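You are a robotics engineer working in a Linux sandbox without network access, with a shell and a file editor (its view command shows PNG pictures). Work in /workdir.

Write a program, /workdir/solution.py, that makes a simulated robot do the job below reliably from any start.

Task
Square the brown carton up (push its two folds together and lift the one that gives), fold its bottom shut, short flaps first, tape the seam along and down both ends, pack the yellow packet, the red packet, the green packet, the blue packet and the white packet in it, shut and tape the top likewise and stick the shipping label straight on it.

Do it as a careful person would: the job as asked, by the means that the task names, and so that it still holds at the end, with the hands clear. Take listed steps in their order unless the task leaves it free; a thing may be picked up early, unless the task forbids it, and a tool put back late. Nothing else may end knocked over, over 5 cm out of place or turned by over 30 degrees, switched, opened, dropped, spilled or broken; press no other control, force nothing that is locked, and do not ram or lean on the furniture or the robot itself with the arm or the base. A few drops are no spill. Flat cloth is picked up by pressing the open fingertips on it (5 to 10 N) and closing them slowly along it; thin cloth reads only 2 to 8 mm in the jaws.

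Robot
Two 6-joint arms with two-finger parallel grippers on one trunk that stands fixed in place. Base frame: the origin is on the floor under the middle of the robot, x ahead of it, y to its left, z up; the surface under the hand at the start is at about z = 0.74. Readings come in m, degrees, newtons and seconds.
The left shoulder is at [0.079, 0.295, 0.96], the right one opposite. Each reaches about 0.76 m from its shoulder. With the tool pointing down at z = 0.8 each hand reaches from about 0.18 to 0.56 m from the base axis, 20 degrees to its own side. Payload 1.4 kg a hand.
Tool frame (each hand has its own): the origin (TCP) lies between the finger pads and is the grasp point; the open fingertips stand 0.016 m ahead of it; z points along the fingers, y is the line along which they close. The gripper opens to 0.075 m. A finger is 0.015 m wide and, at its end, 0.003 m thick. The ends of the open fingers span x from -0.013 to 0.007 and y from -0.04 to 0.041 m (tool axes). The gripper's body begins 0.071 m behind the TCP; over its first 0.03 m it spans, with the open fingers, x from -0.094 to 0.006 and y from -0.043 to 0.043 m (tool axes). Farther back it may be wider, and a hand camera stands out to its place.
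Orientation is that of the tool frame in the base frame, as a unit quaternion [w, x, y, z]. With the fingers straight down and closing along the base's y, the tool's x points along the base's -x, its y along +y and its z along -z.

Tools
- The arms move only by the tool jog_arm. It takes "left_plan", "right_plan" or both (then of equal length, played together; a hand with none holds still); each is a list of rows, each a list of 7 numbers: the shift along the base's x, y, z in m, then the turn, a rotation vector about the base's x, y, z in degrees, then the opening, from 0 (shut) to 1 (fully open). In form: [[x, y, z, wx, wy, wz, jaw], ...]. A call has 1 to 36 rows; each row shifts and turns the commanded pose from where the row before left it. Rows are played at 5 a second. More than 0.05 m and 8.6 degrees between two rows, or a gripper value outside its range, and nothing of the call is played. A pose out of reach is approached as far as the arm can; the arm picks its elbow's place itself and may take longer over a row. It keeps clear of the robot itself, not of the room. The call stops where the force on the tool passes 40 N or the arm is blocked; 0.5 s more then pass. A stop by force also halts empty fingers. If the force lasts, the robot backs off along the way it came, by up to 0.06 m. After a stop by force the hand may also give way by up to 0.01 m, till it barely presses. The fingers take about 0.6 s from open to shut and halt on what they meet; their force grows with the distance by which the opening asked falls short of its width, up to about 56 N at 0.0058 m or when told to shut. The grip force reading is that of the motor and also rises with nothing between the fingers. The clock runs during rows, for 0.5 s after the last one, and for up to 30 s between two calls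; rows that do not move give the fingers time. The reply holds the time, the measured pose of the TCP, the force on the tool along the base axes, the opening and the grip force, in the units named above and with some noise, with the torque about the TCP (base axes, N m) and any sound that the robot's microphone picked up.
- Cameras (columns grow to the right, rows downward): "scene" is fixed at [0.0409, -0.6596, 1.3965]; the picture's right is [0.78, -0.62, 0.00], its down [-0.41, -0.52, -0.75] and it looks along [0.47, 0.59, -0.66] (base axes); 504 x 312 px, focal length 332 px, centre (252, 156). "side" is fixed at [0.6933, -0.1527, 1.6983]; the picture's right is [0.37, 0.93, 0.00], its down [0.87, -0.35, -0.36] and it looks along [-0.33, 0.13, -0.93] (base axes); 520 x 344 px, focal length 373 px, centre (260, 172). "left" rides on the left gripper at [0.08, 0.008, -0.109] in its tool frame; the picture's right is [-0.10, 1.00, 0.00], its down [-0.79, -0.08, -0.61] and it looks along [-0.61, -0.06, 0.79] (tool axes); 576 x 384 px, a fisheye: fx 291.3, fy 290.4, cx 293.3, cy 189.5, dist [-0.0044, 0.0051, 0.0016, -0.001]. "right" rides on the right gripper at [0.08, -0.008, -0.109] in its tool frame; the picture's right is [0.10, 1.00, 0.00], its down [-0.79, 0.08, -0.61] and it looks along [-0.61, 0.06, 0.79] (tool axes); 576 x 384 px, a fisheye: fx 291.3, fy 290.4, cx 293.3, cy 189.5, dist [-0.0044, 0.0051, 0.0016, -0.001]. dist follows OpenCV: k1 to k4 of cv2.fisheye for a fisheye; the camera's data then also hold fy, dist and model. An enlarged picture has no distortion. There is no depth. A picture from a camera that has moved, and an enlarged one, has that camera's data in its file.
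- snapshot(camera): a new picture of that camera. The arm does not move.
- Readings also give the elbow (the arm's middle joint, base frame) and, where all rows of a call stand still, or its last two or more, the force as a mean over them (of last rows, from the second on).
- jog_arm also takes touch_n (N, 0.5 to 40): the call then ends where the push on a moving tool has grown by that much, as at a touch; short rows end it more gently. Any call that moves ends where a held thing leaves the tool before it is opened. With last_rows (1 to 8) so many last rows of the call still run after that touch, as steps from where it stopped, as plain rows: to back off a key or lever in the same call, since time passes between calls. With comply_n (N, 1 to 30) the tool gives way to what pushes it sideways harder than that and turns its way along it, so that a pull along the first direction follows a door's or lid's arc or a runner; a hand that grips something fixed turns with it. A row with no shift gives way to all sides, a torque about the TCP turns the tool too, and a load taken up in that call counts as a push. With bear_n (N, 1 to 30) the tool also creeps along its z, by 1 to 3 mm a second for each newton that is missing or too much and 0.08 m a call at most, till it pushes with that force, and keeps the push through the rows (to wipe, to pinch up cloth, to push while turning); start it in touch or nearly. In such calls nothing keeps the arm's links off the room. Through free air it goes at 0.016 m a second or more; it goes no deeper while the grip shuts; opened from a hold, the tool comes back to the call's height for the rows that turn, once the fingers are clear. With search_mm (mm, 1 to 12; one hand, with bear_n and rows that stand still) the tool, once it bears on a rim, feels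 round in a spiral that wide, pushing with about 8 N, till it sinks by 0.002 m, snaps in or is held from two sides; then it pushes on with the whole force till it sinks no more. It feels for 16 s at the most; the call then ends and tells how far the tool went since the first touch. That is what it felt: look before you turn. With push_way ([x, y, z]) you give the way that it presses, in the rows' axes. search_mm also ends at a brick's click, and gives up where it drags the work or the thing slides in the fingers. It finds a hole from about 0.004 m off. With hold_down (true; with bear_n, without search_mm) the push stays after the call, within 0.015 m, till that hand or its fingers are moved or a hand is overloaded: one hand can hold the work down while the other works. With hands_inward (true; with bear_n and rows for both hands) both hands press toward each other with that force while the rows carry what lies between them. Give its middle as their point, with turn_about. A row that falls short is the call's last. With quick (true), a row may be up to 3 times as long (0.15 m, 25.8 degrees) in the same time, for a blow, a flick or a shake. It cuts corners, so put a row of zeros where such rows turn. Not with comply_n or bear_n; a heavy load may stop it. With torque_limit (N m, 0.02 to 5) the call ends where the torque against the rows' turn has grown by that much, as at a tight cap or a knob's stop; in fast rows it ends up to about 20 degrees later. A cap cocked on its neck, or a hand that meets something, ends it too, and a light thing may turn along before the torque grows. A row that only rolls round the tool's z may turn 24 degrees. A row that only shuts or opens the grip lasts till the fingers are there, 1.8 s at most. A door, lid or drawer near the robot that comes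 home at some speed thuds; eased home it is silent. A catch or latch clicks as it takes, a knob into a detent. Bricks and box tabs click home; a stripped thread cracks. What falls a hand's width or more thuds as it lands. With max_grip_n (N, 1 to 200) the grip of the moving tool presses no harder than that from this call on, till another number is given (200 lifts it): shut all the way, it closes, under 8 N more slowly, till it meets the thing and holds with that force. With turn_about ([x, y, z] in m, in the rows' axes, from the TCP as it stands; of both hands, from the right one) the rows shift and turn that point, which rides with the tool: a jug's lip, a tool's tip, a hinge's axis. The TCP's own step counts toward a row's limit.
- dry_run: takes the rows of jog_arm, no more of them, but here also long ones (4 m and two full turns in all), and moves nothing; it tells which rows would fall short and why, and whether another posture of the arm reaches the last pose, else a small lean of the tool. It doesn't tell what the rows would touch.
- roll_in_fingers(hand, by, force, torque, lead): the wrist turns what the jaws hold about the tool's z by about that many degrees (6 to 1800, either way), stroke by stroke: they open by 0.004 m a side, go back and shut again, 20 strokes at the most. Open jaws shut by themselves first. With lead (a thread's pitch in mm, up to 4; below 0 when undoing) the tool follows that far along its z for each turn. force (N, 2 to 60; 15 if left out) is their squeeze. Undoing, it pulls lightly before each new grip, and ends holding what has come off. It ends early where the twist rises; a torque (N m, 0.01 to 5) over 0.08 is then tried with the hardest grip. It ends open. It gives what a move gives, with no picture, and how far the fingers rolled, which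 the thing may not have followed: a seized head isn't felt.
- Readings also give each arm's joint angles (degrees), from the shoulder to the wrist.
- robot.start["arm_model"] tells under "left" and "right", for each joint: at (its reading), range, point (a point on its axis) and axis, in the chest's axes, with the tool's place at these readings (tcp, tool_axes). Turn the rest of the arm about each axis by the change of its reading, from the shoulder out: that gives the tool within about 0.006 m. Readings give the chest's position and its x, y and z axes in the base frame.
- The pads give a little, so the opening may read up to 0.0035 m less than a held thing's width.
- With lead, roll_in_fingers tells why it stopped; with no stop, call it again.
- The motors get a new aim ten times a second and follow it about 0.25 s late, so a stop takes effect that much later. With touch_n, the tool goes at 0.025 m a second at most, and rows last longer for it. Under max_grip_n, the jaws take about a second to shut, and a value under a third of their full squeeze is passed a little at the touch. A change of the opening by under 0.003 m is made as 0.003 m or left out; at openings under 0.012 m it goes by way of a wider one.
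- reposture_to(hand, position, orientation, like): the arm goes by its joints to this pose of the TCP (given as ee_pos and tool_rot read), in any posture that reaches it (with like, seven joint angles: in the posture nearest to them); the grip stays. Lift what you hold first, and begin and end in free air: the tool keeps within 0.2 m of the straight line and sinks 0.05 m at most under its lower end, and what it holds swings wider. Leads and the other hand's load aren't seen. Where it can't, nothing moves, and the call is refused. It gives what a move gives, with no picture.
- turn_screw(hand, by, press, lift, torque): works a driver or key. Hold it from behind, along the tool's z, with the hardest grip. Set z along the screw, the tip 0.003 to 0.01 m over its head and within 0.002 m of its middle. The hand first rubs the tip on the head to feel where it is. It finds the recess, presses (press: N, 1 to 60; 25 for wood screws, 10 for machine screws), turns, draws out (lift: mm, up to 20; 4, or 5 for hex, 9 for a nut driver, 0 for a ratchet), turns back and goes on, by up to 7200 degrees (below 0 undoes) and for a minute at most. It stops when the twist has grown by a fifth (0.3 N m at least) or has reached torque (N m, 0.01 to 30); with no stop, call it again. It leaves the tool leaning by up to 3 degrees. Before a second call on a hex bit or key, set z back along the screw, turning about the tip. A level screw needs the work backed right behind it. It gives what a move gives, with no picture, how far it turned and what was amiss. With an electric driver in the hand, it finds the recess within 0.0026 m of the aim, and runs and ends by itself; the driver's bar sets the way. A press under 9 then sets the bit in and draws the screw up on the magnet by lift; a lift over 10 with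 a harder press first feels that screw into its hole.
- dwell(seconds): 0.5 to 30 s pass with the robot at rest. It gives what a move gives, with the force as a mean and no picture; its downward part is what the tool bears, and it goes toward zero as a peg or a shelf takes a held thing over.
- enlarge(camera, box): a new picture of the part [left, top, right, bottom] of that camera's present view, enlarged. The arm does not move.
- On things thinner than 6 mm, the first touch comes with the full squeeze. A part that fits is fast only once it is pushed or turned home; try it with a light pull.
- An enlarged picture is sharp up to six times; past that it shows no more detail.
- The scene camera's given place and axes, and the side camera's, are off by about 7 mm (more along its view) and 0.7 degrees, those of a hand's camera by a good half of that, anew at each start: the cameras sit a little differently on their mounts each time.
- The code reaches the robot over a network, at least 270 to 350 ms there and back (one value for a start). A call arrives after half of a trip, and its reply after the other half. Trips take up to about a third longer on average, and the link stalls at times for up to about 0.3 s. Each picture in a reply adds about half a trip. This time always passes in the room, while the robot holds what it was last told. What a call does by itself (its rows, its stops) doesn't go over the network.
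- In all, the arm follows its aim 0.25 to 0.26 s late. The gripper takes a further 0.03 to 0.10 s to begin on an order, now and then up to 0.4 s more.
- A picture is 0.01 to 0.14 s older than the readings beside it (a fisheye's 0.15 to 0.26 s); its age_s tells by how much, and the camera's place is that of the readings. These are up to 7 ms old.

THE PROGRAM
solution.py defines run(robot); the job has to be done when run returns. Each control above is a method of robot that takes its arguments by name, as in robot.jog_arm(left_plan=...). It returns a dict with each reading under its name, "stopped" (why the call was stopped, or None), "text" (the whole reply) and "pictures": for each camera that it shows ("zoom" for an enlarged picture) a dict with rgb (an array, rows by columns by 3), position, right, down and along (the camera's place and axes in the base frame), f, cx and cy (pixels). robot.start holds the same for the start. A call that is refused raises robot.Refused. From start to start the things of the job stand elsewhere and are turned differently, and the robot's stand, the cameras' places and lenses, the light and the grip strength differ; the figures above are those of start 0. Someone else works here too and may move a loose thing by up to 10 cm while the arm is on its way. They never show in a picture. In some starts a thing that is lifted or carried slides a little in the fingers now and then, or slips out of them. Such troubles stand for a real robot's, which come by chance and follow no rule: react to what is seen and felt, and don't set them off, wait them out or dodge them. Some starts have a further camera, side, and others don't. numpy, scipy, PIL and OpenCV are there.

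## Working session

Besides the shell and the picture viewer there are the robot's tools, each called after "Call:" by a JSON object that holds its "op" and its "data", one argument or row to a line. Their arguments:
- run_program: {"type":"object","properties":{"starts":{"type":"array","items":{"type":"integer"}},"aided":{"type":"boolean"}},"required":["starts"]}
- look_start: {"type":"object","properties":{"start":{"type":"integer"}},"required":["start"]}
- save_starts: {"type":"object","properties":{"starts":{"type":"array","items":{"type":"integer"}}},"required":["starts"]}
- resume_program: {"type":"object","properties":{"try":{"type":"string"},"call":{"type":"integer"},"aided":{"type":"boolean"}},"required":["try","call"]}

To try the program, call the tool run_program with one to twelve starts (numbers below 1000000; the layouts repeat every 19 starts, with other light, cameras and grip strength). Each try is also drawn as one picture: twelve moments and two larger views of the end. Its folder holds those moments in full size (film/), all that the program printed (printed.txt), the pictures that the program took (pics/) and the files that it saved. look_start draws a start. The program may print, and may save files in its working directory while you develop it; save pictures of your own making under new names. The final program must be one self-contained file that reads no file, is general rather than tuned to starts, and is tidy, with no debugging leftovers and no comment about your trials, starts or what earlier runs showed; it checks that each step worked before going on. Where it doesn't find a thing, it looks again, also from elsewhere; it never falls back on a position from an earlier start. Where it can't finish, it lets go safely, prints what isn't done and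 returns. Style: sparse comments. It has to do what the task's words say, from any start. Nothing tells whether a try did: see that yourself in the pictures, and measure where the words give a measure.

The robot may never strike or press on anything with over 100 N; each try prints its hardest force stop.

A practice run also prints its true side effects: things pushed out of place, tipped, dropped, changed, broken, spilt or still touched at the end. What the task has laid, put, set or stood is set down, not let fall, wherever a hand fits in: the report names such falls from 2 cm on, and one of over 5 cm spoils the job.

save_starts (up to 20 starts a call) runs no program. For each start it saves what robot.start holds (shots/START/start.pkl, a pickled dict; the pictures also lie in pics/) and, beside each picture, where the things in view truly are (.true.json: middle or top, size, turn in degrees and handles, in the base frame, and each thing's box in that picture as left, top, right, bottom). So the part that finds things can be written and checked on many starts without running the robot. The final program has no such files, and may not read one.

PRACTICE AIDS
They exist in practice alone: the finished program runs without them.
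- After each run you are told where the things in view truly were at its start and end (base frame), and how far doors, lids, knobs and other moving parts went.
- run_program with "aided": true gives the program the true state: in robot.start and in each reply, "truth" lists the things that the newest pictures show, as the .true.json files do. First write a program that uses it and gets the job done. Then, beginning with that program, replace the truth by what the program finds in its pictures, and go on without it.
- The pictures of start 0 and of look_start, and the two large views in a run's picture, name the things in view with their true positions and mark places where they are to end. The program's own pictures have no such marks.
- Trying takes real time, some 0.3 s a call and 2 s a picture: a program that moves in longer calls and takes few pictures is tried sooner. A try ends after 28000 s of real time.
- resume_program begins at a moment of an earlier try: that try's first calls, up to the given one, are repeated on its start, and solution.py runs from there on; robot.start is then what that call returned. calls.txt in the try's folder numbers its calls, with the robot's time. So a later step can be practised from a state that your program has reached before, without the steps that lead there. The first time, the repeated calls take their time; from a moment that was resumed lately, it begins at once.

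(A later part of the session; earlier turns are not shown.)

Call:
{"op": "run_program", "data": {
  "starts": [19,20,21,22,23,26,30,33,34,35,36,37],
  "aided": true
}}

```text
start 19: the program ran to its end; ended at 1568 s after 819 calls; force stops 0; side effects: none; picture: runs/103_start19/film.png
truly, at the start (base frame, m): brown carton middle [0.377, -0.099, 0.742], turned -89.0 degrees; yellow packet middle [0.328, 0.108, 0.757], turned 93.0 degrees; brown carton inside top [0.332, -0.1, 0.828], turned -89.0 degrees; red packet middle [0.227, 0.166, 0.757], turned 83.0 degrees; green packet middle [0.424, 0.13, 0.757], turned -78.0 degrees; blue packet middle [0.408, 0.246, 0.757], turned 23.0 degrees; white packet middle [0.558, 0.033, 0.757], turned -92.0 degrees; shipping label middle [0.582, 0.194, 0.815], turned -97.0 degrees; brown carton left bottom flap middle [0.286, -0.066, 0.749], turned to 0.0 degrees (shut 90.0, open 0.0); brown carton front bottom flap middle [0.283, -0.101, 0.742], turned to 0.0 degrees (shut 90.0, open 0.0); brown carton left wall middle [0.376, -0.064, 0.749], turned to 2.0 degrees (shut 90.0, open 0.0); brown carton left top flap middle [0.466, -0.062, 0.749], turned to 0.0 degrees (shut 90.0, open 0.0); brown carton back bottom flap middle [0.286, -0.271, 0.752], turned to 0.0 degrees (shut 90.0, open 0.0); brown carton front top flap middle [0.471, -0.097, 0.742], turned to 0.0 degrees (shut 90.0, open 0.0); brown carton back wall middle [0.38, -0.269, 0.752], turned to 178.0 degrees (shut 90.0, open 0.0); brown carton back top flap middle [0.474, -0.267, 0.752], turned to 0.0 degrees (shut 90.0, open 0.0)
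truly, at the end (base frame, m): brown carton middle [0.513, -0.115, 0.792], turned -41.0 degrees; shipping label middle [0.431, -0.211, 0.845], turned -132.0 degrees; red tape gun middle [0.341, -0.467, 0.769], turned 7.0 degrees; black pommel middle [0.443, 0.498, 0.754], turned 180.0 degrees; guide bush middle [0.443, 0.56, 0.749], turned -90.0 degrees; brown carton back wall middle [0.401, -0.248, 0.792], turned to 91.6 degrees (shut 90.0, open 0.0); brown carton back top flap middle [0.43, -0.216, 0.843], turned to 90.2 degrees (shut 90.0, open 0.0); plunger middle [0.443, 0.63, 0.786], turned -90.0 degrees; black pommel middle [0.523, 0.498, 0.754], turned 180.0 degrees; guide bush middle [0.523, 0.56, 0.749], turned -90.0 degrees; brown carton right top flap middle [0.515, -0.234, 0.839], turned to 89.9 degrees (shut 90.0, open 0.0); plunger middle [0.523, 0.63, 0.786], turned -90.0 degrees; brown carton left top flap middle [0.398, -0.129, 0.839], turned to 89.9 degrees (shut 90.0, open 0.0); black pommel middle [0.603, 0.498, 0.754], turned 180.0 degrees; brown carton front top flap middle [0.484, -0.147, 0.843], turned to 90.1 degrees (shut 90.0, open 0.0); guide bush middle [0.603, 0.56, 0.749], turned -90.0 degrees
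truly, parts that move: brown carton left bottom flap turns from 90 (shut) to 0 (open) degrees: 0 at the start, 0 to 115.7 on the way, 89.7 at the end; brown carton front bottom flap turns from 90 (shut) to 0 (open) degrees: 0 at the start, -1.6 to 90.3 on the way, 90 at the end; brown carton left wall turns from 90 (shut) to 0 (open) degrees: 2 at the start, 2 to 135 on the way, 88.4 at the end; brown carton left top flap turns from 90 (shut) to 0 (open) degrees: 0 at the start, 0 to 106.1 on the way, 89.9 at the end; brown carton back bottom flap turns from 90 (shut) to 0 (open) degrees: 0 at the start, -7.5 to 90.3 on the way, 90 at the end; brown carton front top flap turns from 90 (shut) to 0 (open) degrees: 0 at the start, -7.6 to 90.3 on the way, 90.1 at the end; brown carton back wall turns from 90 (shut) to 0 (open) degrees: 178 at the start, 45 to 178 on the way, 91.6 at the end; brown carton back top flap turns from 90 (shut) to 0 (open) degrees: 0 at the start, -1.4 to 90.3 on the way, 90.2 at the end

start 20: the program ran to its end; ended at 1631 s after 861 calls; force stops 0; side effects: none; picture: runs/103_start20/film.png
truly, at the start (base frame, m): brown carton middle [0.355, -0.03, 0.742], turned -90.0 degrees; yellow packet middle [0.341, 0.302, 0.757], turned -126.0 degrees; brown carton inside top [0.31, -0.03, 0.828], turned -90.0 degrees; red packet middle [0.24, 0.337, 0.757], turned -79.0 degrees; green packet middle [0.291, 0.174, 0.757], turned 50.0 degrees; blue packet middle [0.453, 0.346, 0.757], turned 87.0 degrees; white packet middle [0.54, 0.055, 0.757], turned -88.0 degrees; shipping label middle [0.55, 0.215, 0.815], turned -90.0 degrees; brown carton left bottom flap middle [0.265, 0.005, 0.749], turned to 0.0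 degrees (shut 90.0, open 0.0); brown carton front bottom flap middle [0.261, -0.03, 0.742], turned to 0.0 degrees (shut 90.0, open 0.0); brown carton left wall middle [0.355, 0.005, 0.749], turned to 2.0 degrees (shut 90.0, open 0.0); brown carton back bottom flap middle [0.261, -0.2, 0.752], turned to 0.0 degrees (shut 90.0, open 0.0); brown carton left top flap middle [0.445, 0.005, 0.749], turned to 0.0 degrees (shut 90.0, open 0.0); brown carton front top flap middle [0.449, -0.03, 0.742], turned to 0.0 degrees (shut 90.0, open 0.0); brown carton back wall middle [0.355, -0.2, 0.752], turned to 178.0 degrees (shut 90.0, open 0.0); black pommel middle [0.443, 0.548, 0.754], turned 180.0 degrees
truly, at the end (base frame, m): brown carton middle [0.503, -0.12, 0.792], turned -40.0 degrees; shipping label middle [0.424, -0.22, 0.845], turned -129.0 degrees; red tape gun middle [0.366, -0.416, 0.769], turned 5.0 degrees; black pommel middle [0.443, 0.548, 0.754], turned 180.0 degrees; brown carton back wall middle [0.391, -0.252, 0.792], turned to 89.6 degrees (shut 90.0, open 0.0); guide bush middle [0.443, 0.61, 0.749], turned -90.0 degrees; brown carton back top flap middle [0.418, -0.219, 0.843], turned to 90.2 degrees (shut 90.0, open 0.0); black pommel middle [0.523, 0.548, 0.754], turned 180.0 degrees; plunger middle [0.443, 0.68, 0.786], turned -90.0 degrees; brown carton right top flap middle [0.507, -0.236, 0.839], turned to 89.9 degrees (shut 90.0, open 0.0); guide bush middle [0.523, 0.61, 0.749], turned -90.0 degrees; brown carton left top flap middle [0.386, -0.136, 0.839], turned to 89.9 degrees (shut 90.0, open 0.0); brown carton right wall middle [0.54, -0.265, 0.792], turned to 90.4 degrees (shut 90.0, open 0.0); plunger middle [0.523, 0.68, 0.786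], turned -90.0 degrees; brown carton front top flap middle [0.476, -0.153, 0.843], turned to 90.1 degrees (shut 90.0, open 0.0); black pommel middle [0.603, 0.548, 0.754], turned 180.0 degrees
truly, parts that move: brown carton left bottom flap turns from 90 (shut) to 0 (open) degrees: 0 at the start, 0 to 120.8 on the way, 89.7 at the end; brown carton front bottom flap turns from 90 (shut) to 0 (open) degrees: 0 at the start, -1.2 to 90.3 on the way, 90 at the end; brown carton left wall turns from 90 (shut) to 0 (open) degrees: 2 at the start, 2 to 135 on the way, 90.4 at the end; brown carton back bottom flap turns from 90 (shut) to 0 (open) degrees: 0 at the start, -8.5 to 90.3 on the way, 90 at the end; brown carton left top flap turns from 90 (shut) to 0 (open) degrees: 0 at the start, 0 to 106.1 on the way, 89.9 at the end; brown carton front top flap turns from 90 (shut) to 0 (open) degrees: 0 at the start, -7.5 to 90.3 on the way, 90.1 at the end; brown carton back wall turns from 90 (shut) to 0 (open) degrees: 178 at the start, 45 to 178 on the way, 89.6 at the end; brown carton back top flap turns from 90 (shut) to 0 (open) degrees: 0 at the start, -1.3 to 90.3 on the way, 90.2 at the end

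start 21: the program ran to its end; ended at 1671 s after 844 calls; force stops 0; side effects: none; picture: runs/103_start21/film.png
truly, at the start (base frame, m): brown carton middle [0.405, -0.08, 0.742], turned -90.0 degrees; yellow packet middle [0.305, 0.13, 0.757], turned 0.0 degrees; brown carton inside top [0.36, -0.08, 0.828], turned -90.0 degrees; red packet middle [0.31, 0.275, 0.757], turned 36.0 degrees; green packet middle [0.452, 0.084, 0.757], turned 176.0 degrees; blue packet middle [0.477, 0.249, 0.757], turned -111.0 degrees; white packet middle [0.594, -0.065, 0.757], turned 83.0 degrees; shipping label middle [0.6, 0.165, 0.815], turned -90.0 degrees; brown carton front bottom flap middle [0.311, -0.08, 0.742], turned to 0.0 degrees (shut 90.0, open 0.0); brown carton left bottom flap middle [0.315, -0.045, 0.749], turned to 0.0 degrees (shut 90.0, open 0.0); brown carton left wall middle [0.405, -0.045, 0.749], turned to 2.0 degrees (shut 90.0, open 0.0); brown carton back bottom flap middle [0.311, -0.25, 0.752], turned to 0.0 degrees (shut 90.0, open 0.0); brown carton back wall middle [0.405, -0.25, 0.752], turned to 178.0 degrees (shut 90.0, open 0.0); brown carton left top flap middle [0.495, -0.045, 0.749], turned to 0.0 degrees (shut 90.0, open 0.0); brown carton front top flap middle [0.499, -0.08, 0.742], turned to 0.0 degrees (shut 90.0, open 0.0); brown carton back top flap middle [0.499, -0.25, 0.752], turned to 0.0 degrees (shut 90.0, open 0.0)
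truly, at the end (base frame, m): brown carton middle [0.512, -0.118, 0.792], turned -39.0 degrees; shipping label middle [0.435, -0.219, 0.845], turned -128.0 degrees; red tape gun middle [0.42, -0.469, 0.769], turned 5.0 degrees; brown carton back wall middle [0.407, -0.256, 0.792], turned to 92.0 degrees (shut 90.0, open 0.0); black pommel middle [0.493, 0.498, 0.754], turned -180.0 degrees; brown carton back top flap middle [0.434, -0.223, 0.843], turned to 90.2 degrees (shut 90.0, open 0.0); guide bush middle [0.493, 0.56, 0.749], turned -90.0 degrees; plunger middle [0.493, 0.63, 0.786], turned -90.0 degrees; brown carton right top flap middle [0.52, -0.238, 0.839], turned to 89.9 degrees (shut 90.0, open 0.0); black pommel middle [0.573, 0.498, 0.754], turned -180.0 degrees; brown carton left top flap middle [0.399, -0.136, 0.839], turned to 89.9 degrees (shut 90.0, open 0.0); guide bush middle [0.573, 0.56, 0.749], turned -90.0 degrees; brown carton right wall middle [0.554, -0.264, 0.792], turned to 88.0 degrees (shut 90.0, open 0.0); brown carton front top flap middle [0.485, -0.151, 0.843], turned to 90.1 degrees (shut 90.0, open 0.0); plunger middle [0.573, 0.63, 0.786], turned -90.0 degrees; brown carton left wall middle [0.365, -0.11, 0.792], turned to 88.0 degrees (shut 90.0, open 0.0)
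truly, parts that move: brown carton front bottom flap turns from 90 (shut) to 0 (open) degrees: 0 at the start, -1.5 to 90.3 on the way, 90 at the end; brown carton left bottom flap turns from 90 (shut) to 0 (open) degrees: 0 at the start, 0 to 115.1 on the way, 89.7 at the end; brown carton left wall turns from 90 (shut) to 0 (open) degrees: 2 at the start, 2 to 135 on the way, 88 at the end; brown carton back bottom flap turns from 90 (shut) to 0 (open) degrees: 0 at the start, -9.3 to 90.3 on the way, 90 at the end; brown carton back wall turns from 90 (shut) to 0 (open) degrees: 178 at the start, 45 to 178 on the way, 92 at the end; brown carton left top flap turns from 90 (shut) to 0 (open) degrees: 0 at the start, 0 to 105.8 on the way, 89.9 at the end; brown carton front top flap turns from 90 (shut) to 0 (open) degrees: 0 at the start, -8.3 to 90.3 on the way, 90.1 at the end; brown carton back top flap turns from 90 (shut) to 0 (open) degrees: 0 at the start, -1.8 to 90.3 on the way, 90.2 at the end

start 22: the program ran to its end; ended at 1745 s after 885 calls; force stops 0; side effects: none; picture: runs/103_start22/film.png
truly, at the start (base frame, m): yellow packet middle [0.308, 0.021, 0.757], turned -112.0 degrees; brown carton inside top [0.41, -0.18, 0.828], turned -90.0 degrees; red packet middle [0.329, 0.141, 0.757], turned -51.0 degrees; green packet middle [0.418, -0.001, 0.757], turned 178.0 degrees; blue packet middle [0.511, 0.062, 0.757], turned -84.0 degrees; white packet middle [0.648, -0.167, 0.757], turned -111.0 degrees; shipping label middle [0.65, 0.065, 0.815], turned -90.0 degrees; brown carton left bottom flap middle [0.365, -0.145, 0.749], turned to 0.0 degrees (shut 90.0, open 0.0); brown carton front bottom flap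 middle [0.361, -0.18, 0.742], turned to 0.0 degrees (shut 90.0, open 0.0); brown carton left wall middle [0.455, -0.145, 0.749], turned to 2.0 degrees (shut 90.0, open 0.0); brown carton back bottom flap middle [0.361, -0.35, 0.752], turned to 0.0 degrees (shut 90.0, open 0.0); brown carton back wall middle [0.455, -0.35, 0.752], turned to 178.0 degrees (shut 90.0, open 0.0); brown carton left top flap middle [0.545, -0.145, 0.749], turned to 0.0 degrees (shut 90.0, open 0.0); brown carton front top flap middle [0.549, -0.18, 0.742], turned to 0.0 degrees (shut 90.0, open 0.0); brown carton back top flap middle [0.549, -0.35, 0.752], turned to 0.0 degrees (shut 90.0, open 0.0); black pommel middle [0.543, 0.398, 0.754], turned 180.0 degrees
truly, at the end (base frame, m): brown carton middle [0.511, -0.121, 0.792], turned -41.0 degrees; shipping label middle [0.429, -0.225, 0.845], turned -130.0 degrees; brown carton back wall middle [0.403, -0.257, 0.792], turned to 92.3 degrees (shut 90.0, open 0.0); brown carton back top flap middle [0.431, -0.224, 0.843], turned to 90.2 degrees (shut 90.0, open 0.0); red tape gun middle [0.464, -0.567, 0.769], turned 6.0 degrees; guide bush middle [0.543, 0.46, 0.749], turned -90.0 degrees; plunger middle [0.543, 0.53, 0.786], turned -90.0 degrees; brown carton right top flap middle [0.515, -0.242, 0.839], turned to 89.9 degrees (shut 90.0, open 0.0); black pommel middle [0.543, 0.398, 0.754], turned 180.0 degrees; brown carton left top flap middle [0.398, -0.137, 0.839], turned to 89.9 degrees (shut 90.0, open 0.0); brown carton front top flap middle [0.483, -0.154, 0.843], turned to 90.2 degrees (shut 90.0, open 0.0); brown carton left wall middle [0.364, -0.11, 0.792], turned to 87.7 degrees (shut 90.0, open 0.0); guide bush middle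 [0.623, 0.46, 0.749], turned -90.0 degrees; plunger middle [0.623, 0.53, 0.786], turned -90.0 degrees; black pommel middle [0.623, 0.398, 0.754], turned 180.0 degrees
truly, parts that move: brown carton left bottom flap turns from 90 (shut) to 0 (open) degrees: 0 at the start, 0 to 122.8 on the way, 89.7 at the end; brown carton front bottom flap turns from 90 (shut) to 0 (open) degrees: 0 at the start, -1.5 to 90.3 on the way, 90 at the end; brown carton left wall turns from 90 (shut) to 0 (open) degrees: 2 at the start, 2 to 135 on the way, 87.7 at the end; brown carton back bottom flap turns from 90 (shut) to 0 (open) degrees: 0 at the start, -8.1 to 90.3 on the way, 90 at the end; brown carton back wall turns from 90 (shut) to 0 (open) degrees: 178 at the start, 45 to 178 on the way, 92.3 at the end; brown carton left top flap turns from 90 (shut) to 0 (open) degrees: 0 at the start, 0 to 106.2 on the way, 89.9 at the end; brown carton front top flap turns from 90 (shut) to 0 (open) degrees: 0 at the start, -7.2 to 90.3 on the way, 90.2 at the end; brown carton back top flap turns from 90 (shut) to 0 (open) degrees: 0 at the start, -4 to 90.3 on the way, 90.2 at the end

start 23: the program ran to its end; ended at 1463 s after 759 calls; force stops 0; side effects: none; picture: runs/103_start23/film.png
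truly, at the start (base frame, m): brown carton middle [0.446, -0.067, 0.742], turned -57.0 degrees; yellow packet middle [0.403, 0.17, 0.757], turned -82.0 degrees; brown carton inside top [0.409, -0.091, 0.828], turned -57.0 degrees; red packet middle [0.551, 0.263, 0.757], turned -97.0 degrees; green packet middle [0.506, 0.14, 0.757], turned 127.0 degrees; blue packet middle [0.406, 0.273, 0.757], turned -180.0 degrees; white packet middle [0.679, -0.049, 0.757], turned 74.0 degrees; shipping label middle [0.661, 0.161, 0.815], turned -68.0 degrees; brown carton back bottom flap middle [0.462, -0.26, 0.752], turned to 0.0 degrees (shut 90.0, open 0.0); red tape gun middle [0.518, -0.46, 0.769], turned 7.0 degrees; brown carton right bottom flap middle [0.484, -0.287, 0.745], turned to -0.0 degrees (shut 90.0, open 0.0); brown carton left wall middle [0.427, -0.037, 0.749], turned to 2.0 degrees (shut 90.0, open 0.0); brown carton left top flap middle [0.502, 0.012, 0.749], turned to 0.0 degrees (shut 90.0, open 0.0); brown carton left bottom flap middle [0.352, -0.087, 0.749], turned to 0.0 degrees (shut 90.0, open 0.0); brown carton front bottom flap middle [0.368, -0.118, 0.742], turned to 0.0 degrees (shut 90.0, open 0.0); brown carton front top flap middle [0.525, -0.015, 0.742], turned to 0.0 degrees (shut 90.0, open 0.0)
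truly, at the end (base frame, m): brown carton middle [0.485, -0.103, 0.792], turned -41.0 degrees; yellow packet middle [0.497, -0.183, 0.764], turned 138.0 degrees; red packet middle [0.446, -0.227, 0.764], turned -38.0 degrees; green packet middle [0.409, -0.111, 0.764], turned -40.0 degrees; blue packet middle [0.371, -0.163, 0.764], turned 140.0 degrees; white packet middle [0.425, -0.166, 0.798], turned 140.0 degrees; shipping label middle [0.661, 0.161, 0.815], turned -68.0 degrees; brown carton back top flap middle [0.374, -0.236, 0.886], turned to 0.5 degrees (shut 90.0, open 0.0); brown carton left top flap middle [0.337, -0.089, 0.882], turned to -1.5 degrees (shut 90.0, open 0.0); brown carton front top flap middle [0.485, -0.103, 0.886], turned to 0.9 degrees (shut 90.0, open 0.0); brown carton right top flap middle [0.521, -0.249, 0.882], turned to 0.1 degrees (shut 90.0, open 0.0); brown carton back wall middle [0.374, -0.236, 0.792], turned to 91.5 degrees (shut 90.0, open 0.0); brown carton left wall middle [0.338, -0.09, 0.792], turned to 88.5 degrees (shut 90.0, open 0.0); brown carton right wall middle [0.521, -0.25, 0.792], turned to 88.5 degrees (shut 90.0, open 0.0); brown carton left bottom flap middle [0.371, -0.117, 0.746], turned to 89.8 degrees (shut 90.0, open 0.0); brown carton front bottom flap middle [0.457, -0.135, 0.742], turned to 90.1 degrees (shut 90.0, open 0.0)
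truly, parts that move: brown carton back bottom flap turns from 90 (shut) to 0 (open) degrees: 0 at the start, -8.4 to 90.3 on the way, 90.1 at the end; brown carton right bottom flap turns from 90 (shut) to 0 (open) degrees: -0 at the start, -0 to 122.2 on the way, 89.8 at the end; brown carton left wall turns from 90 (shut) to 0 (open) degrees: 2 at the start, 2 to 135 on the way, 88.5 at the end; brown carton left top flap turns from 90 (shut) to 0 (open) degrees: 0 at the start, -1.5 to 0.2 on the way, -1.5 at the end; brown carton left bottom flap turns from 90 (shut) to 0 (open) degrees: 0 at the start, 0 to 110.2 on the way, 89.8 at the end; brown carton front bottom flap turns from 90 (shut) to 0 (open) degrees: 0 at the start, -1.5 to 90.3 on the way, 90.1 at the end; brown carton front top flap turns from 90 (shut) to 0 (open) degrees: 0 at the start, -8.4 to 2.6 on the way, 0.9 at the end; brown carton back wall turns from 90 (shut) to 0 (open) degrees: 178 at the start, 45 to 178 on the way, 91.5 at the end

start 26: the program ran to its end; ended at 731 s after 391 calls; force stops 0; side effects: none; picture: runs/103_start26/film.png
truly, at the start (base frame, m): brown carton middle [0.281, -0.166, 0.742], turned -94.0 degrees; yellow packet middle [0.199, 0.052, 0.757], turned 10.0 degrees; brown carton inside top [0.236, -0.163, 0.828], turned -94.0 degrees; red packet middle [0.342, 0.185, 0.757], turned 63.0 degrees; green packet middle [0.321, 0.049, 0.757], turned 26.0 degrees; blue packet middle [0.206, 0.214, 0.757], turned -143.0 degrees; white packet middle [0.481, -0.099, 0.757], turned -91.0 degrees; shipping label middle [0.53, 0.044, 0.815], turned -59.0 degrees; brown carton left wall middle [0.283, -0.131, 0.749], turned to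 2.0 degrees (shut 90.0, open 0.0); brown carton left bottom flap middle [0.193, -0.124, 0.749], turned to 0.0 degrees (shut 90.0, open 0.0); label feeder middle [0.552, 0.058, 0.777], turned -59.0 degrees; brown carton front bottom flap middle [0.187, -0.159, 0.742], turned to 0.0 degrees (shut 90.0, open 0.0); black pommel middle [0.393, 0.398, 0.754], turned 180.0 degrees; brown carton left top flap middle [0.373, -0.137, 0.749], turned to 0.0 degrees (shut 90.0, open 0.0); brown carton front top flap middle [0.374, -0.172, 0.742], turned to 0.0 degrees (shut 90.0, open 0.0); black pommel middle [0.473, 0.398, 0.754], turned 180.0 degrees
truly, at the end (base frame, m): brown carton middle [0.332, -0.219, 0.876], turned -38.0 degrees; yellow packet middle [0.199, 0.052, 0.757], turned 10.0 degrees; brown carton inside top [0.385, -0.15, 0.921], turned -38.0 degrees; red packet middle [0.342, 0.185, 0.757], turned 63.0 degrees; green packet middle [0.321, 0.049, 0.757], turned 26.0 degrees; blue packet middle [0.206, 0.214, 0.757], turned -143.0 degrees; white packet middle [0.423, 0.127, 0.757], turned 20.0 degrees; shipping label middle [0.53, 0.044, 0.815], turned -59.0 degrees; brown carton front bottom flap middle [0.353, -0.191, 0.953], turned to 53.1 degrees (shut 90.0, open 0.0); brown carton right bottom flap middle [0.45, -0.2, 0.924], turned to 88.8 degrees (shut 90.0, open 0.0); brown carton back bottom flap middle [0.424, -0.111, 0.956], turned to 48.9 degrees (shut 90.0, open 0.0); brown carton right wall middle [0.483, -0.228, 0.876], turned to 87.9 degrees (shut 90.0, open 0.0); brown carton left bottom flap middle [0.325, -0.105, 0.924], turned to 88.9 degrees (shut 90.0, open 0.0); brown carton back wall middle [0.444, -0.086, 0.876], turned to 92.1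 degrees (shut 90.0, open 0.0); brown carton left wall middle [0.292, -0.077, 0.876], turned to 87.9 degrees (shut 90.0, open 0.0); brown carton front top flap middle [0.332, -0.218, 0.783], turned to 0.2 degrees (shut 90.0, open 0.0)
truly, parts that move: brown carton left wall turns from 90 (shut) to 0 (open) degrees: 2 at the start, 2 to 135 on the way, 87.9 at the end; brown carton left bottom flap turns from 90 (shut) to 0 (open) degrees: 0 at the start, 0 to 116.9 on the way, 88.9 at the end; brown carton front bottom flap turns from 90 (shut) to 0 (open) degrees: 0 at the start, -1.5 to 90.3 on the way, 53.1 at the end; brown carton left top flap turns from 90 (shut) to 0 (open) degrees: 0 at the start, 0 to 1.4 on the way, 1 at the end; brown carton front top flap turns from 90 (shut) to 0 (open) degrees: 0 at the start, 0 to 3.7 on the way, 0.2 at the end; brown carton back wall turns from 90 (shut) to 0 (open) degrees: 178 at the start, 45 to 178 on the way, 92.1 at the end; brown carton back top flap turns from 90 (shut) to 0 (open) degrees: 0 at the start, -2.2 to 3.1 on the way, 0.9 at the end; brown carton back bottom flap turns from 90 (shut) to 0 (open) degrees: 0 at the start, -9.6 to 89.9 on the way, 48.9 at the end

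start 30: the program ran to its end; ended at 1606 s after 834 calls; force stops 0; side effects: none; picture: runs/103_start30/film.png
truly, at the start (base frame, m): brown carton middle [0.386, -0.099, 0.742], turned -52.0 degrees; yellow packet middle [0.337, 0.125, 0.757], turned -91.0 degrees; brown carton inside top [0.351, -0.127, 0.828], turned -52.0 degrees; red packet middle [0.309, 0.215, 0.757], turned 1.0 degrees; green packet middle [0.448, 0.207, 0.757], turned -173.0 degrees; blue packet middle [0.463, 0.1, 0.757], turned -59.0 degrees; white packet middle [0.601, 0.008, 0.757], turned -82.0 degrees; shipping label middle [0.59, 0.187, 0.815], turned -75.0 degrees; brown carton left bottom flap middle [0.294, -0.127, 0.749], turned to 0.0 degrees (shut 90.0, open 0.0); brown carton left wall middle [0.364, -0.072, 0.749], turned to 2.0 degrees (shut 90.0, open 0.0); brown carton front bottom flap middle [0.313, -0.157, 0.742], turned to 0.0 degrees (shut 90.0, open 0.0); brown carton left top flap middle [0.435, -0.016, 0.749], turned to 0.0 degrees (shut 90.0, open 0.0); brown carton front top flap middle [0.46, -0.041, 0.742], turned to 0.0 degrees (shut 90.0, open 0.0); brown carton back bottom flap middle [0.418, -0.291, 0.752], turned to 0.0 degrees (shut 90.0, open 0.0); brown carton back wall middle [0.492, -0.232, 0.752], turned to 178.0 degrees (shut 90.0, open 0.0); brown carton back top flap middle [0.565, -0.174, 0.752], turned to 0.0 degrees (shut 90.0, open 0.0)
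truly, at the end (base frame, m): brown carton middle [0.509, -0.115, 0.792], turned -41.0 degrees; shipping label middle [0.43, -0.214, 0.845], turned -132.0 degrees; red tape gun middle [0.449, -0.449, 0.769], turned -14.0 degrees; brown carton back wall middle [0.4, -0.251, 0.792], turned to 92.3 degrees (shut 90.0, open 0.0); black pommel middle [0.493, 0.498, 0.754], turned -180.0 degrees; brown carton back top flap middle [0.428, -0.218, 0.843], turned to 90.1 degrees (shut 90.0, open 0.0); guide bush middle [0.493, 0.56, 0.749], turned -90.0 degrees; plunger middle [0.493, 0.63, 0.786], turned -90.0 degrees; brown carton right top flap middle [0.513, -0.236, 0.839], turned to 89.9 degrees (shut 90.0, open 0.0); black pommel middle [0.573, 0.498, 0.754], turned -180.0 degrees; brown carton left top flap middle [0.396, -0.13, 0.839], turned to 89.9 degrees (shut 90.0, open 0.0); brown carton right wall middle [0.546, -0.263, 0.792], turned to 87.7 degrees (shut 90.0, open 0.0); guide bush middle [0.573, 0.56, 0.749], turned -90.0 degrees; brown carton front top flap middle [0.481, -0.148, 0.843], turned to 90.1 degrees (shut 90.0, open 0.0); plunger middle [0.573, 0.63, 0.786], turned -90.0 degrees; brown carton left wall middle [0.362, -0.103, 0.792], turned to 87.7 degrees (shut 90.0, open 0.0)
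truly, parts that move: brown carton left bottom flap turns from 90 (shut) to 0 (open) degrees: 0 at the start, 0 to 114.6 on the way, 89.7 at the end; brown carton left wall turns from 90 (shut) to 0 (open) degrees: 2 at the start, 2 to 135 on the way, 87.7 at the end; brown carton front bottom flap turns from 90 (shut) to 0 (open) degrees: 0 at the start, -1 to 90.3 on the way, 90 at the end; brown carton left top flap turns from 90 (shut) to 0 (open) degrees: 0 at the start, 0 to 106 on the way, 89.9 at the end; brown carton front top flap turns from 90 (shut) to 0 (open) degrees: 0 at the start, -8.3 to 90.3 on the way, 90.1 at the end; brown carton back bottom flap turns from 90 (shut) to 0 (open) degrees: 0 at the start, -8 to 90.3 on the way, 90 at the end; brown carton back wall turns from 90 (shut) to 0 (open) degrees: 178 at the start, 45 to 178 on the way, 92.3 at the end; brown carton back top flap turns from 90 (shut) to 0 (open) degrees: 0 at the start, -2 to 90.3 on the way, 90.1 at the end

start 33: the program ran to its end; ended at 1558 s after 809 calls; force stops 0; side effects: none; picture: runs/103_start33/film.png
truly, at the start (base frame, m): brown carton middle [0.366, -0.123, 0.742], turned -99.0 degrees; yellow packet middle [0.327, 0.085, 0.757], turned 3.0 degrees; brown carton inside top [0.322, -0.116, 0.828], turned -99.0 degrees; red packet middle [0.303, 0.182, 0.757], turned 53.0 degrees; green packet middle [0.449, 0.051, 0.757], turned 174.0 degrees; blue packet middle [0.423, 0.161, 0.757], turned -93.0 degrees; white packet middle [0.573, -0.182, 0.757], turned 64.0 degrees; shipping label middle [0.63, 0.108, 0.815], turned -70.0 degrees; brown carton left bottom flap middle [0.283, -0.074, 0.749], turned to 0.0 degrees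 (shut 90.0, open 0.0); brown carton front bottom flap middle [0.273, -0.108, 0.742], turned to 0.0 degrees (shut 90.0, open 0.0); brown carton left wall middle [0.372, -0.088, 0.749], turned to 2.0 degrees (shut 90.0, open 0.0); brown carton back bottom flap middle [0.247, -0.276, 0.752], turned to 0.0 degrees (shut 90.0, open 0.0); brown carton left top flap middle [0.46, -0.102, 0.749], turned to 0.0 degrees (shut 90.0, open 0.0); brown carton front top flap middle [0.459, -0.137, 0.742], turned to 0.0 degrees (shut 90.0, open 0.0); brown carton back wall middle [0.34, -0.291, 0.752], turned to 178.0 degrees (shut 90.0, open 0.0); brown carton right bottom flap middle [0.246, -0.311, 0.745], turned to -0.0 degrees (shut 90.0, open 0.0)
truly, at the end (base frame, m): brown carton middle [0.492, -0.108, 0.792], turned -41.0 degrees; yellow packet middle [0.499, -0.186, 0.764], turned -42.0 degrees; red packet middle [0.457, -0.236, 0.764], turned -41.0 degrees; green packet middle [0.42, -0.123, 0.764], turned 142.0 degrees; blue packet middle [0.377, -0.17, 0.764], turned 139.0 degrees; white packet middle [0.432, -0.176, 0.798], turned -41.0 degrees; shipping label middle [0.63, 0.108, 0.815], turned -70.0 degrees; brown carton left top flap middle [0.343, -0.094, 0.882], turned to -1.5 degrees (shut 90.0, open 0.0); brown carton front top flap middle [0.491, -0.109, 0.886], turned to 1.5 degrees (shut 90.0, open 0.0); brown carton back top flap middle [0.381, -0.241, 0.886], turned to 1.1 degrees (shut 90.0, open 0.0); brown carton left wall middle [0.344, -0.095, 0.792], turned to 88.8 degrees (shut 90.0, open 0.0); brown carton right top flap middle [0.528, -0.255, 0.882], turned to 0.1 degrees (shut 90.0, open 0.0); brown carton left bottom flap middle [0.377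, -0.122, 0.746], turned to 89.8 degrees (shut 90.0, open 0.0); brown carton back wall middle [0.38, -0.241, 0.792], turned to 91.2 degrees (shut 90.0, open 0.0); brown carton front bottom flap middle [0.464, -0.141, 0.742], turned to 90.1 degrees (shut 90.0, open 0.0); brown carton back bottom flap middle [0.409, -0.209, 0.742], turned to 90.1 degrees (shut 90.0, open 0.0)
truly, parts that move: brown carton left bottom flap turns from 90 (shut) to 0 (open) degrees: 0 at the start, 0 to 117.2 on the way, 89.8 at the end; brown carton front bottom flap turns from 90 (shut) to 0 (open) degrees: 0 at the start, -1.5 to 90.3 on the way, 90.1 at the end; brown carton left wall turns from 90 (shut) to 0 (open) degrees: 2 at the start, 2 to 135 on the way, 88.8 at the end; brown carton back bottom flap turns from 90 (shut) to 0 (open) degrees: 0 at the start, -8.1 to 90.3 on the way, 90.1 at the end; brown carton left top flap turns from 90 (shut) to 0 (open) degrees: 0 at the start, -1.5 to 5.6 on the way, -1.5 at the end; brown carton front top flap turns from 90 (shut) to 0 (open) degrees: 0 at the start, -7.9 to 2.1 on the way, 1.5 at the end; brown carton back wall turns from 90 (shut) to 0 (open) degrees: 178 at the start, 45 to 178 on the way, 91.2 at the end; brown carton right bottom flap turns from 90 (shut) to 0 (open) degrees: -0 at the start, -0 to 120.5 on the way, 89.8 at the end

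start 34: the program ran to its end; ended at 1715 s after 827 calls; force stops 0; side effects: none; picture: runs/103_start34/film.png
truly, at the start (base frame, m): brown carton middle [0.329, -0.232, 0.742], turned -90.0 degrees; yellow packet middle [0.262, -0.025, 0.757], turned -30.0 degrees; brown carton inside top [0.284, -0.232, 0.828], turned -90.0 degrees; red packet middle [0.251, 0.091, 0.757], turned 23.0 degrees; green packet middle [0.4, -0.004, 0.757], turned 168.0 degrees; blue packet middle [0.362, 0.136, 0.757], turned -102.0 degrees; white packet middle [0.517, -0.177, 0.757], turned 84.0 degrees; shipping label middle [0.577, 0.002, 0.815], turned -72.0 degrees; brown carton left wall middle [0.328, -0.197, 0.749], turned to 2.0 degrees (shut 90.0, open 0.0); brown carton left top flap middle [0.418, -0.196, 0.749], turned to 0.0 degrees (shut 90.0, open 0.0); brown carton front top flap middle [0.423, -0.231, 0.742], turned to 0.0 degrees (shut 90.0, open 0.0); brown carton left bottom flap middle [0.239, -0.197, 0.749], turned to 0.0 degrees (shut 90.0, open 0.0); brown carton front bottom flap middle [0.235, -0.232, 0.742], turned to 0.0 degrees (shut 90.0, open 0.0); brown carton back wall middle [0.33, -0.402, 0.752], turned to 178.0 degrees (shut 90.0, open 0.0); brown carton back top flap middle [0.424, -0.401, 0.752], turned to 0.0 degrees (shut 90.0, open 0.0); brown carton back bottom flap middle [0.236, -0.402, 0.752], turned to 0.0 degrees (shut 90.0, open 0.0)
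truly, at the end (base frame, m): brown carton middle [0.486, -0.203, 0.792], turned -43.0 degrees; shipping label middle [0.402, -0.305, 0.845], turned -133.0 degrees; brown carton back top flap middle [0.401, -0.303, 0.843], turned to 90.1 degrees (shut 90.0, open 0.0); brown carton back wall middle [0.372, -0.334, 0.792], turned to 92.3 degrees (shut 90.0, open 0.0); red tape gun middle [0.359, -0.599, 0.769], turned 17.0 degrees; plunger middle [0.443, 0.48, 0.786], turned -90.0 degrees; brown carton right top flap middle [0.485, -0.324, 0.839], turned to 89.9 degrees (shut 90.0, open 0.0); guide bush middle [0.443, 0.41, 0.749], turned -90.0 degrees; brown carton left top flap middle [0.373, -0.214, 0.839], turned to 89.9 degrees (shut 90.0, open 0.0); black pommel middle [0.443, 0.348, 0.754], turned 180.0 degrees; brown carton front top flap middle [0.456, -0.235, 0.843], turned to 90.1 degrees (shut 90.0, open 0.0); brown carton right wall middle [0.518, -0.352, 0.792], turned to 87.7 degrees (shut 90.0, open 0.0); plunger middle [0.523, 0.48, 0.786], turned -90.0 degrees; brown carton left wall middle [0.34, -0.185, 0.792], turned to 87.7 degrees (shut 90.0, open 0.0); guide bush middle [0.523, 0.41, 0.749], turned -90.0 degrees; black pommel middle [0.523, 0.348, 0.754], turned 180.0 degrees
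truly, parts that move: brown carton left wall turns from 90 (shut) to 0 (open) degrees: 2 at the start, 2 to 135 on the way, 87.7 at the end; brown carton left top flap turns from 90 (shut) to 0 (open) degrees: 0 at the start, 0 to 106.2 on the way, 89.9 at the end; brown carton front top flap turns from 90 (shut) to 0 (open) degrees: 0 at the start, -7.4 to 90.3 on the way, 90.1 at the end; brown carton left bottom flap turns from 90 (shut) to 0 (open) degrees: 0 at the start, 0 to 122 on the way, 89.7 at the end; brown carton front bottom flap turns from 90 (shut) to 0 (open) degrees: 0 at the start, 0 to 90.3 on the way, 90 at the end; brown carton back wall turns from 90 (shut) to 0 (open) degrees: 178 at the start, 45 to 178 on the way, 92.3 at the end; brown carton back top flap turns from 90 (shut) to 0 (open) degrees: 0 at the start, -2.2 to 90.3 on the way, 90.1 at the end; brown carton back bottom flap turns from 90 (shut) to 0 (open) degrees: 0 at the start, -8.1 to 90.3 on the way, 90 at the end

start 35: the program ran to its end; ended at 1642 s after 768 calls; force stops 0; side effects: none; picture: runs/103_start35/film.png
truly, at the start (base frame, m): brown carton middle [0.301, -0.116, 0.742], turned -65.0 degrees; yellow packet middle [0.259, 0.123, 0.757], turned -2.0 degrees; brown carton inside top [0.26, -0.134, 0.828], turned -65.0 degrees; red packet middle [0.226, 0.236, 0.757], turned -145.0 degrees; green packet middle [0.46, 0.092, 0.757], turned 57.0 degrees; blue packet middle [0.396, 0.19, 0.757], turned -5.0 degrees; white packet middle [0.518, -0.087, 0.757], turned -99.0 degrees; shipping label middle [0.571, 0.088, 0.815], turned -75.0 degrees; brown carton left wall middle [0.286, -0.084, 0.749], turned to 2.0 degrees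 (shut 90.0, open 0.0); brown carton left top flap middle [0.367, -0.046, 0.749], turned to 0.0 degrees (shut 90.0, open 0.0); brown carton front top flap middle [0.386, -0.076, 0.742], turned to 0.0 degrees (shut 90.0, open 0.0); brown carton left bottom flap middle [0.204, -0.122, 0.749], turned to 0.0 degrees (shut 90.0, open 0.0); brown carton front bottom flap middle [0.215, -0.155, 0.742], turned to 0.0 degrees (shut 90.0, open 0.0); brown carton back wall middle [0.372, -0.27, 0.752], turned to 178.0 degrees (shut 90.0, open 0.0); brown carton back top flap middle [0.457, -0.23, 0.752], turned to 0.0 degrees (shut 90.0, open 0.0); brown carton back bottom flap middle [0.287, -0.309, 0.752], turned to 0.0 degrees (shut 90.0, open 0.0)
truly, at the end (base frame, m): brown carton middle [0.51, -0.119, 0.792], turned -37.0 degrees; shipping label middle [0.436, -0.226, 0.845], turned -125.0 degrees; red tape gun middle [0.417, -0.501, 0.769], turned 28.0 degrees; black pommel middle [0.443, 0.448, 0.754], turned 180.0 degrees; guide bush middle [0.443, 0.51, 0.749], turned -90.0 degrees; plunger middle [0.443, 0.58, 0.786], turned -90.0 degrees; brown carton back wall middle [0.408, -0.26, 0.792], turned to 91.6 degrees (shut 90.0, open 0.0); brown carton back top flap middle [0.434, -0.225, 0.843], turned to 90.1 degrees (shut 90.0, open 0.0); black pommel middle [0.523, 0.448, 0.754], turned 180.0 degrees; guide bush middle [0.523, 0.51, 0.749], turned -90.0 degrees; plunger middle [0.523, 0.58, 0.786], turned -90.0 degrees; brown carton right top flap middle [0.521, -0.238, 0.839], turned to 89.9 degrees (shut 90.0, open 0.0); brown carton left top flap middle [0.397, -0.141, 0.839], turned to 89.9 degrees (shut 90.0, open 0.0); brown carton front top flap middle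 [0.484, -0.153, 0.843], turned to 90.1 degrees (shut 90.0, open 0.0); brown carton left wall middle [0.362, -0.115, 0.792], turned to 88.4 degrees (shut 90.0, open 0.0); black pommel middle [0.603, 0.448, 0.754], turned 180.0 degrees
truly, parts that move: brown carton left wall turns from 90 (shut) to 0 (open) degrees: 2 at the start, 2 to 135 on the way, 88.4 at the end; brown carton left top flap turns from 90 (shut) to 0 (open) degrees: 0 at the start, 0 to 105.5 on the way, 89.9 at the end; brown carton front top flap turns from 90 (shut) to 0 (open) degrees: 0 at the start, -8.5 to 90.3 on the way, 90.1 at the end; brown carton left bottom flap turns from 90 (shut) to 0 (open) degrees: 0 at the start, 0 to 107.6 on the way, 89.7 at the end; brown carton front bottom flap turns from 90 (shut) to 0 (open) degrees: 0 at the start, -0.6 to 90.3 on the way, 90 at the end; brown carton back wall turns from 90 (shut) to 0 (open) degrees: 178 at the start, 45 to 178 on the way, 91.6 at the end; brown carton back top flap turns from 90 (shut) to 0 (open) degrees: 0 at the start, -2.5 to 90.3 on the way, 90.1 at the end; brown carton back bottom flap turns from 90 (shut) to 0 (open) degrees: 0 at the start, -14.7 to 90.3 on the way, 90 at the end

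start 36: the program ran to its end; ended at 1980 s after 935 calls; force stops 0; side effects: none; picture: runs/103_start36/film.png
truly, at the start (base frame, m): brown carton middle [0.349, -0.051, 0.742], turned -87.0 degrees; yellow packet middle [0.306, 0.162, 0.757], turned 61.0 degrees; brown carton inside top [0.305, -0.053, 0.828], turned -87.0 degrees; red packet middle [0.373, 0.295, 0.757], turned -109.0 degrees; green packet middle [0.449, 0.156, 0.757], turned 49.0 degrees; blue packet middle [0.499, 0.285, 0.757], turned 161.0 degrees; white packet middle [0.55, 0.057, 0.757], turned -98.0 degrees; shipping label middle [0.622, 0.228, 0.815], turned -95.0 degrees; brown carton left bottom flap middle [0.258, -0.02, 0.749], turned to 0.0 degrees (shut 90.0, open 0.0); brown carton front bottom flap middle [0.256, -0.055, 0.742], turned to 0.0 degrees (shut 90.0, open 0.0); brown carton left wall middle [0.348, -0.016, 0.749], turned to 2.0 degrees (shut 90.0, open 0.0); brown carton left top flap middle [0.438, -0.012, 0.749], turned to 0.0 degrees (shut 90.0, open 0.0); brown carton front top flap middle [0.443, -0.047, 0.742], turned to 0.0 degrees (shut 90.0, open 0.0); brown carton back bottom flap middle [0.264, -0.225, 0.752], turned to 0.0 degrees (shut 90.0, open 0.0); brown carton back wall middle [0.357, -0.221, 0.752], turned to 178.0 degrees (shut 90.0, open 0.0); brown carton back top flap middle [0.451, -0.216, 0.752], turned to 0.0 degrees (shut 90.0, open 0.0)
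truly, at the end (base frame, m): brown carton middle [0.519, -0.106, 0.792], turned -35.0 degrees; shipping label middle [0.443, -0.213, 0.845], turned -126.0 degrees; red tape gun middle [0.469, -0.414, 0.769], turned 6.0 degrees; brown carton back wall middle [0.42, -0.249, 0.792], turned to 90.8 degrees (shut 90.0, open 0.0); black pommel middle [0.493, 0.548, 0.754], turned 180.0 degrees; brown carton back top flap middle [0.445, -0.214, 0.843], turned to 90.1 degrees (shut 90.0, open 0.0); guide bush middle [0.493, 0.61, 0.749], turned -90.0 degrees; plunger middle [0.493, 0.68, 0.786], turned -90.0 degrees; brown carton right top flap middle [0.533, -0.224, 0.839], turned to 89.8 degrees (shut 90.0, open 0.0); brown carton left top flap middle [0.405, -0.131, 0.839], turned to 89.8 degrees (shut 90.0, open 0.0); black pommel middle [0.573, 0.548, 0.754], turned 180.0 degrees; guide bush middle [0.573, 0.61, 0.749], turned -90.0 degrees; brown carton right wall middle [0.568, -0.248, 0.792], turned to 89.2 degrees (shut 90.0, open 0.0); brown carton front top flap middle [0.494, -0.141, 0.843], turned to 90.1 degrees (shut 90.0, open 0.0); brown carton left wall middle [0.37, -0.107, 0.792], turned to 89.2 degrees (shut 90.0, open 0.0); plunger middle [0.573, 0.68, 0.786], turned -90.0 degrees
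truly, parts that move: brown carton left bottom flap turns from 90 (shut) to 0 (open) degrees: 0 at the start, 0 to 115.2 on the way, 89.7 at the end; brown carton front bottom flap turns from 90 (shut) to 0 (open) degrees: 0 at the start, -0.9 to 90.3 on the way, 90 at the end; brown carton left wall turns from 90 (shut) to 0 (open) degrees: 2 at the start, 2 to 135 on the way, 89.2 at the end; brown carton left top flap turns from 90 (shut) to 0 (open) degrees: 0 at the start, 0 to 104.9 on the way, 89.8 at the end; brown carton front top flap turns from 90 (shut) to 0 (open) degrees: 0 at the start, -8 to 90.3 on the way, 90.1 at the end; brown carton back bottom flap turns from 90 (shut) to 0 (open) degrees: 0 at the start, -10.7 to 90.3 on the way, 90 at the end; brown carton back wall turns from 90 (shut) to 0 (open) degrees: 178 at the start, 45 to 178 on the way, 90.8 at the end; brown carton back top flap turns from 90 (shut) to 0 (open) degrees: 0 at the start, -1.2 to 90.3 on the way, 90.1 at the end

start 37: the program ran to its end; ended at 487 s after 306 calls; force stops 0; side effects: none; picture: runs/103_start37/film.png
truly, at the start (base frame, m): brown carton middle [0.505, -0.23, 0.742], turned -90.0 degrees; yellow packet middle [0.405, -0.02, 0.757], turned 0.0 degrees; brown carton inside top [0.46, -0.23, 0.828], turned -90.0 degrees; red packet middle [0.377, 0.146, 0.757], turned -15.0 degrees; green packet middle [0.555, -0.051, 0.757], turned -146.0 degrees; blue packet middle [0.58, 0.108, 0.757], turned -74.0 degrees; white packet middle [0.69, -0.145, 0.757], turned -88.0 degrees; shipping label middle [0.7, 0.015, 0.815], turned -90.0 degrees; brown carton left bottom flap middle [0.415, -0.195, 0.749], turned to 0.0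 degrees (shut 90.0, open 0.0); brown carton front bottom flap middle [0.411, -0.23, 0.742], turned to 0.0 degrees (shut 90.0, open 0.0); brown carton left wall middle [0.505, -0.195, 0.749], turned to 2.0 degrees (shut 90.0, open 0.0); brown carton back bottom flap middle [0.411, -0.4, 0.752], turned to 0.0 degrees (shut 90.0, open 0.0); brown carton back wall middle [0.505, -0.4, 0.752], turned to 178.0 degrees (shut 90.0, open 0.0); brown carton left top flap middle [0.595, -0.195, 0.749], turned to 0.0 degrees (shut 90.0, open 0.0); brown carton front top flap middle [0.599, -0.23, 0.742], turned to 0.0 degrees (shut 90.0, open 0.0); plunger middle [0.593, 0.48, 0.786], turned -90.0 degrees
truly, at the end (base frame, m): brown carton middle [0.506, -0.343, 0.742], turned -91.0 degrees; yellow packet middle [0.401, 0.048, 0.757], turned 1.0 degrees; red packet middle [0.377, 0.146, 0.757], turned -15.0 degrees; green packet middle [0.503, 0.071, 0.757], turned 103.0 degrees; blue packet middle [0.58, 0.108, 0.757], turned -74.0 degrees; white packet middle [0.478, 0.197, 0.757], turned -19.0 degrees; shipping label middle [0.7, 0.015, 0.815], turned -90.0 degrees; brown carton back bottom flap middle [0.412, -0.361, 0.914], turned to 0.1 degrees (shut 90.0, open 0.0); brown carton right bottom flap middle [0.415, -0.473, 0.828], turned to -0.0 degrees (shut 90.0, open 0.0); brown carton left bottom flap middle [0.418, -0.23, 0.828], turned to 0.3 degrees (shut 90.0, open 0.0); brown carton back wall middle [0.506, -0.362, 0.914], turned to 96.5 degrees (shut 90.0, open 0.0); brown carton left wall middle [0.508, -0.231, 0.828], turned to 83.5 degrees (shut 90.0, open 0.0); brown carton right wall middle [0.505, -0.475, 0.828], turned to 83.5 degrees (shut 90.0, open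 0.0); brown carton front bottom flap middle [0.413, -0.342, 0.742], turned to 0.0 degrees (shut 90.0, open 0.0); brown carton left top flap middle [0.598, -0.232, 0.828], turned to 0.1 degrees (shut 90.0, open 0.0); brown carton back top flap middle [0.6, -0.364, 0.914], turned to 0.1 degrees (shut 90.0, open 0.0)
truly, parts that move: brown carton left bottom flap turns from 90 (shut) to 0 (open) degrees: 0 at the start, 0 to 0.3 on the way, 0.3 at the end; brown carton front bottom flap turns from 90 (shut) to 0 (open) degrees: 0 at the start, 0 to 0 on the way, 0 at the end; brown carton left wall turns from 90 (shut) to 0 (open) degrees: 2 at the start, 2 to 135 on the way, 83.5 at the end; brown carton back bottom flap turns from 90 (shut) to 0 (open) degrees: 0 at the start, 0 to 0.1 on the way, 0.1 at the end; brown carton back wall turns from 90 (shut) to 0 (open) degrees: 178 at the start, 45 to 178 on the way, 96.5 at the end; brown carton left top flap turns from 90 (shut) to 0 (open) degrees: 0 at the start, 0 to 0.1 on the way, 0.1 at the end; brown carton front top flap turns from 90 (shut) to 0 (open) degrees: 0 at the start, 0 to 0.5 on the way, 0.5 at the end; brown carton back top flap turns from 90 (shut) to 0 (open) degrees: 0 at the start, 0 to 0.1 on the way, 0.1 at the end
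```

```bash
cd /workdir; for d in runs/103_*; do echo $d; grep -E '!!|STOPPED|Error|== step 19' $d/log.txt | cut -c1-200; done
```

```text
runs/103_start19
== step 19 end call 819 t1568
runs/103_start20
== step 19 end call 861 t1631
runs/103_start21
== step 19 end call 844 t1671
runs/103_start22
!! TROUBLE making room : the white packet has moved ['make_room:53', 'clear_away:133', 'fetch:120', 'move:109', 'pick:64', 'require:26'] call 180
!! TROUBLE packing the yellow packet : stopped in row 3 (left hand): the held thing left the tool; the commanded pose is now the measured one ['pack:82', 'pack:160', 'move:109', 'pick:75', 'move:119',
== step 19 end call 885 t1745
runs/103_start23
!! TROUBLE squaring the carton : the carton does not give ['square:189', 'push_open:163'] call 221
!! TROUBLE packing the white packet : the white packet is not seen in the carton ['pack:82', 'pack:179', 'require:26'] call 670
!! TROUBLE packing the white packet : there was no place to hand the white packet over ['pack:82', 'pack:161', 'make_room:191'] call 724
!! TROUBLE packing the white packet : there was no place to hand the white packet over ['pack:82', 'pack:161', 'make_room:191'] call 739
!! TROUBLE packing the white packet : there was no place to hand the white packet over ['pack:82', 'pack:161', 'make_room:191'] call 755
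STOPPED at step 13
runs/103_start26
!! TROUBLE taping the bottom : stopped in row 13 (right hand): the held thing left the tool; the commanded pose is now the measured one ['seal:79', 'tape:348', 'travel:235', 'play:114'] call 311
!! TROUBLE taping the bottom : there is no room to move the tape gun ['seal:78', 'fold:73', 'bring:284', 'first_that_fits:14', 'require:26'] call 355
!! TROUBLE taping the bottom : there is no room to move the tape gun ['seal:78', 'fold:73', 'bring:284', 'first_that_fits:14', 'require:26'] call 371
!! TROUBLE taping the bottom : there is no room to move the tape gun ['seal:78', 'fold:73', 'bring:284', 'first_that_fits:14', 'require:26'] call 387
STOPPED at step 6
runs/103_start30
== step 19 end call 834 t1606
runs/103_start33
!! TROUBLE packing the yellow packet : the yellow packet is not in the fingers ['pack:82', 'pack:160', 'move:109', 'pick:72'] call 458
!! TROUBLE packing the white packet : the white packet is not seen in the carton ['pack:82', 'pack:179', 'require:26'] call 629
!! TROUBLE packing the white packet : the white is nowhere to be seen ['recover:120', 'hunt:191'] call 728
!! TROUBLE packing the white packet : there was no place to hand the white packet over ['pack:82', 'pack:161', 'make_room:191'] call 790
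!! TROUBLE packing the white packet : there was no place to hand the white packet over ['pack:82', 'pack:161', 'make_room:191'] call 805
STOPPED at step 13
runs/103_start34
== step 19 end call 827 t1715
runs/103_start35
!! TROUBLE folding the bottom : the near flap jams ['fold:74', 'fold_flaps:434', 'fold_near:395'] call 273
== step 19 end call 768 t1642
runs/103_start36
!! TROUBLE taping the bottom : the tape does not take on the left end ['seal:79', 'tape:370', 'require:26'] call 365
!! TROUBLE taping the top : the tape does not take on the left end ['seal:79', 'tape:370', 'require:26'] call 761
== step 19 end call 935 t1980
runs/103_start37
!! TROUBLE standing it up : there is no room to slide the carton ['stand_up:56', 'stand_up:274', 'place_for:258', 'slide:225', 'clasping:205', 'first_that_fits:14', 'require:26'] call 254
!! TROUBLE standing it up : there is no room to slide the carton ['stand_up:56', 'stand_up:274', 'place_for:258', 'slide:225', 'clasping:205', 'first_that_fits:14', 'require:26'] call 270
!! TROUBLE standing it up : there is no room to slide the carton ['stand_up:56', 'stand_up:274', 'place_for:258', 'slide:225', 'clasping:205', 'first_that_fits:14', 'require:26'] call 286
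!! TROUBLE standing it up : there is no room to slide the carton ['stand_up:56', 'stand_up:274', 'place_for:258', 'slide:225', 'clasping:205', 'first_that_fits:14', 'require:26'] call 302
STOPPED at step 4
```

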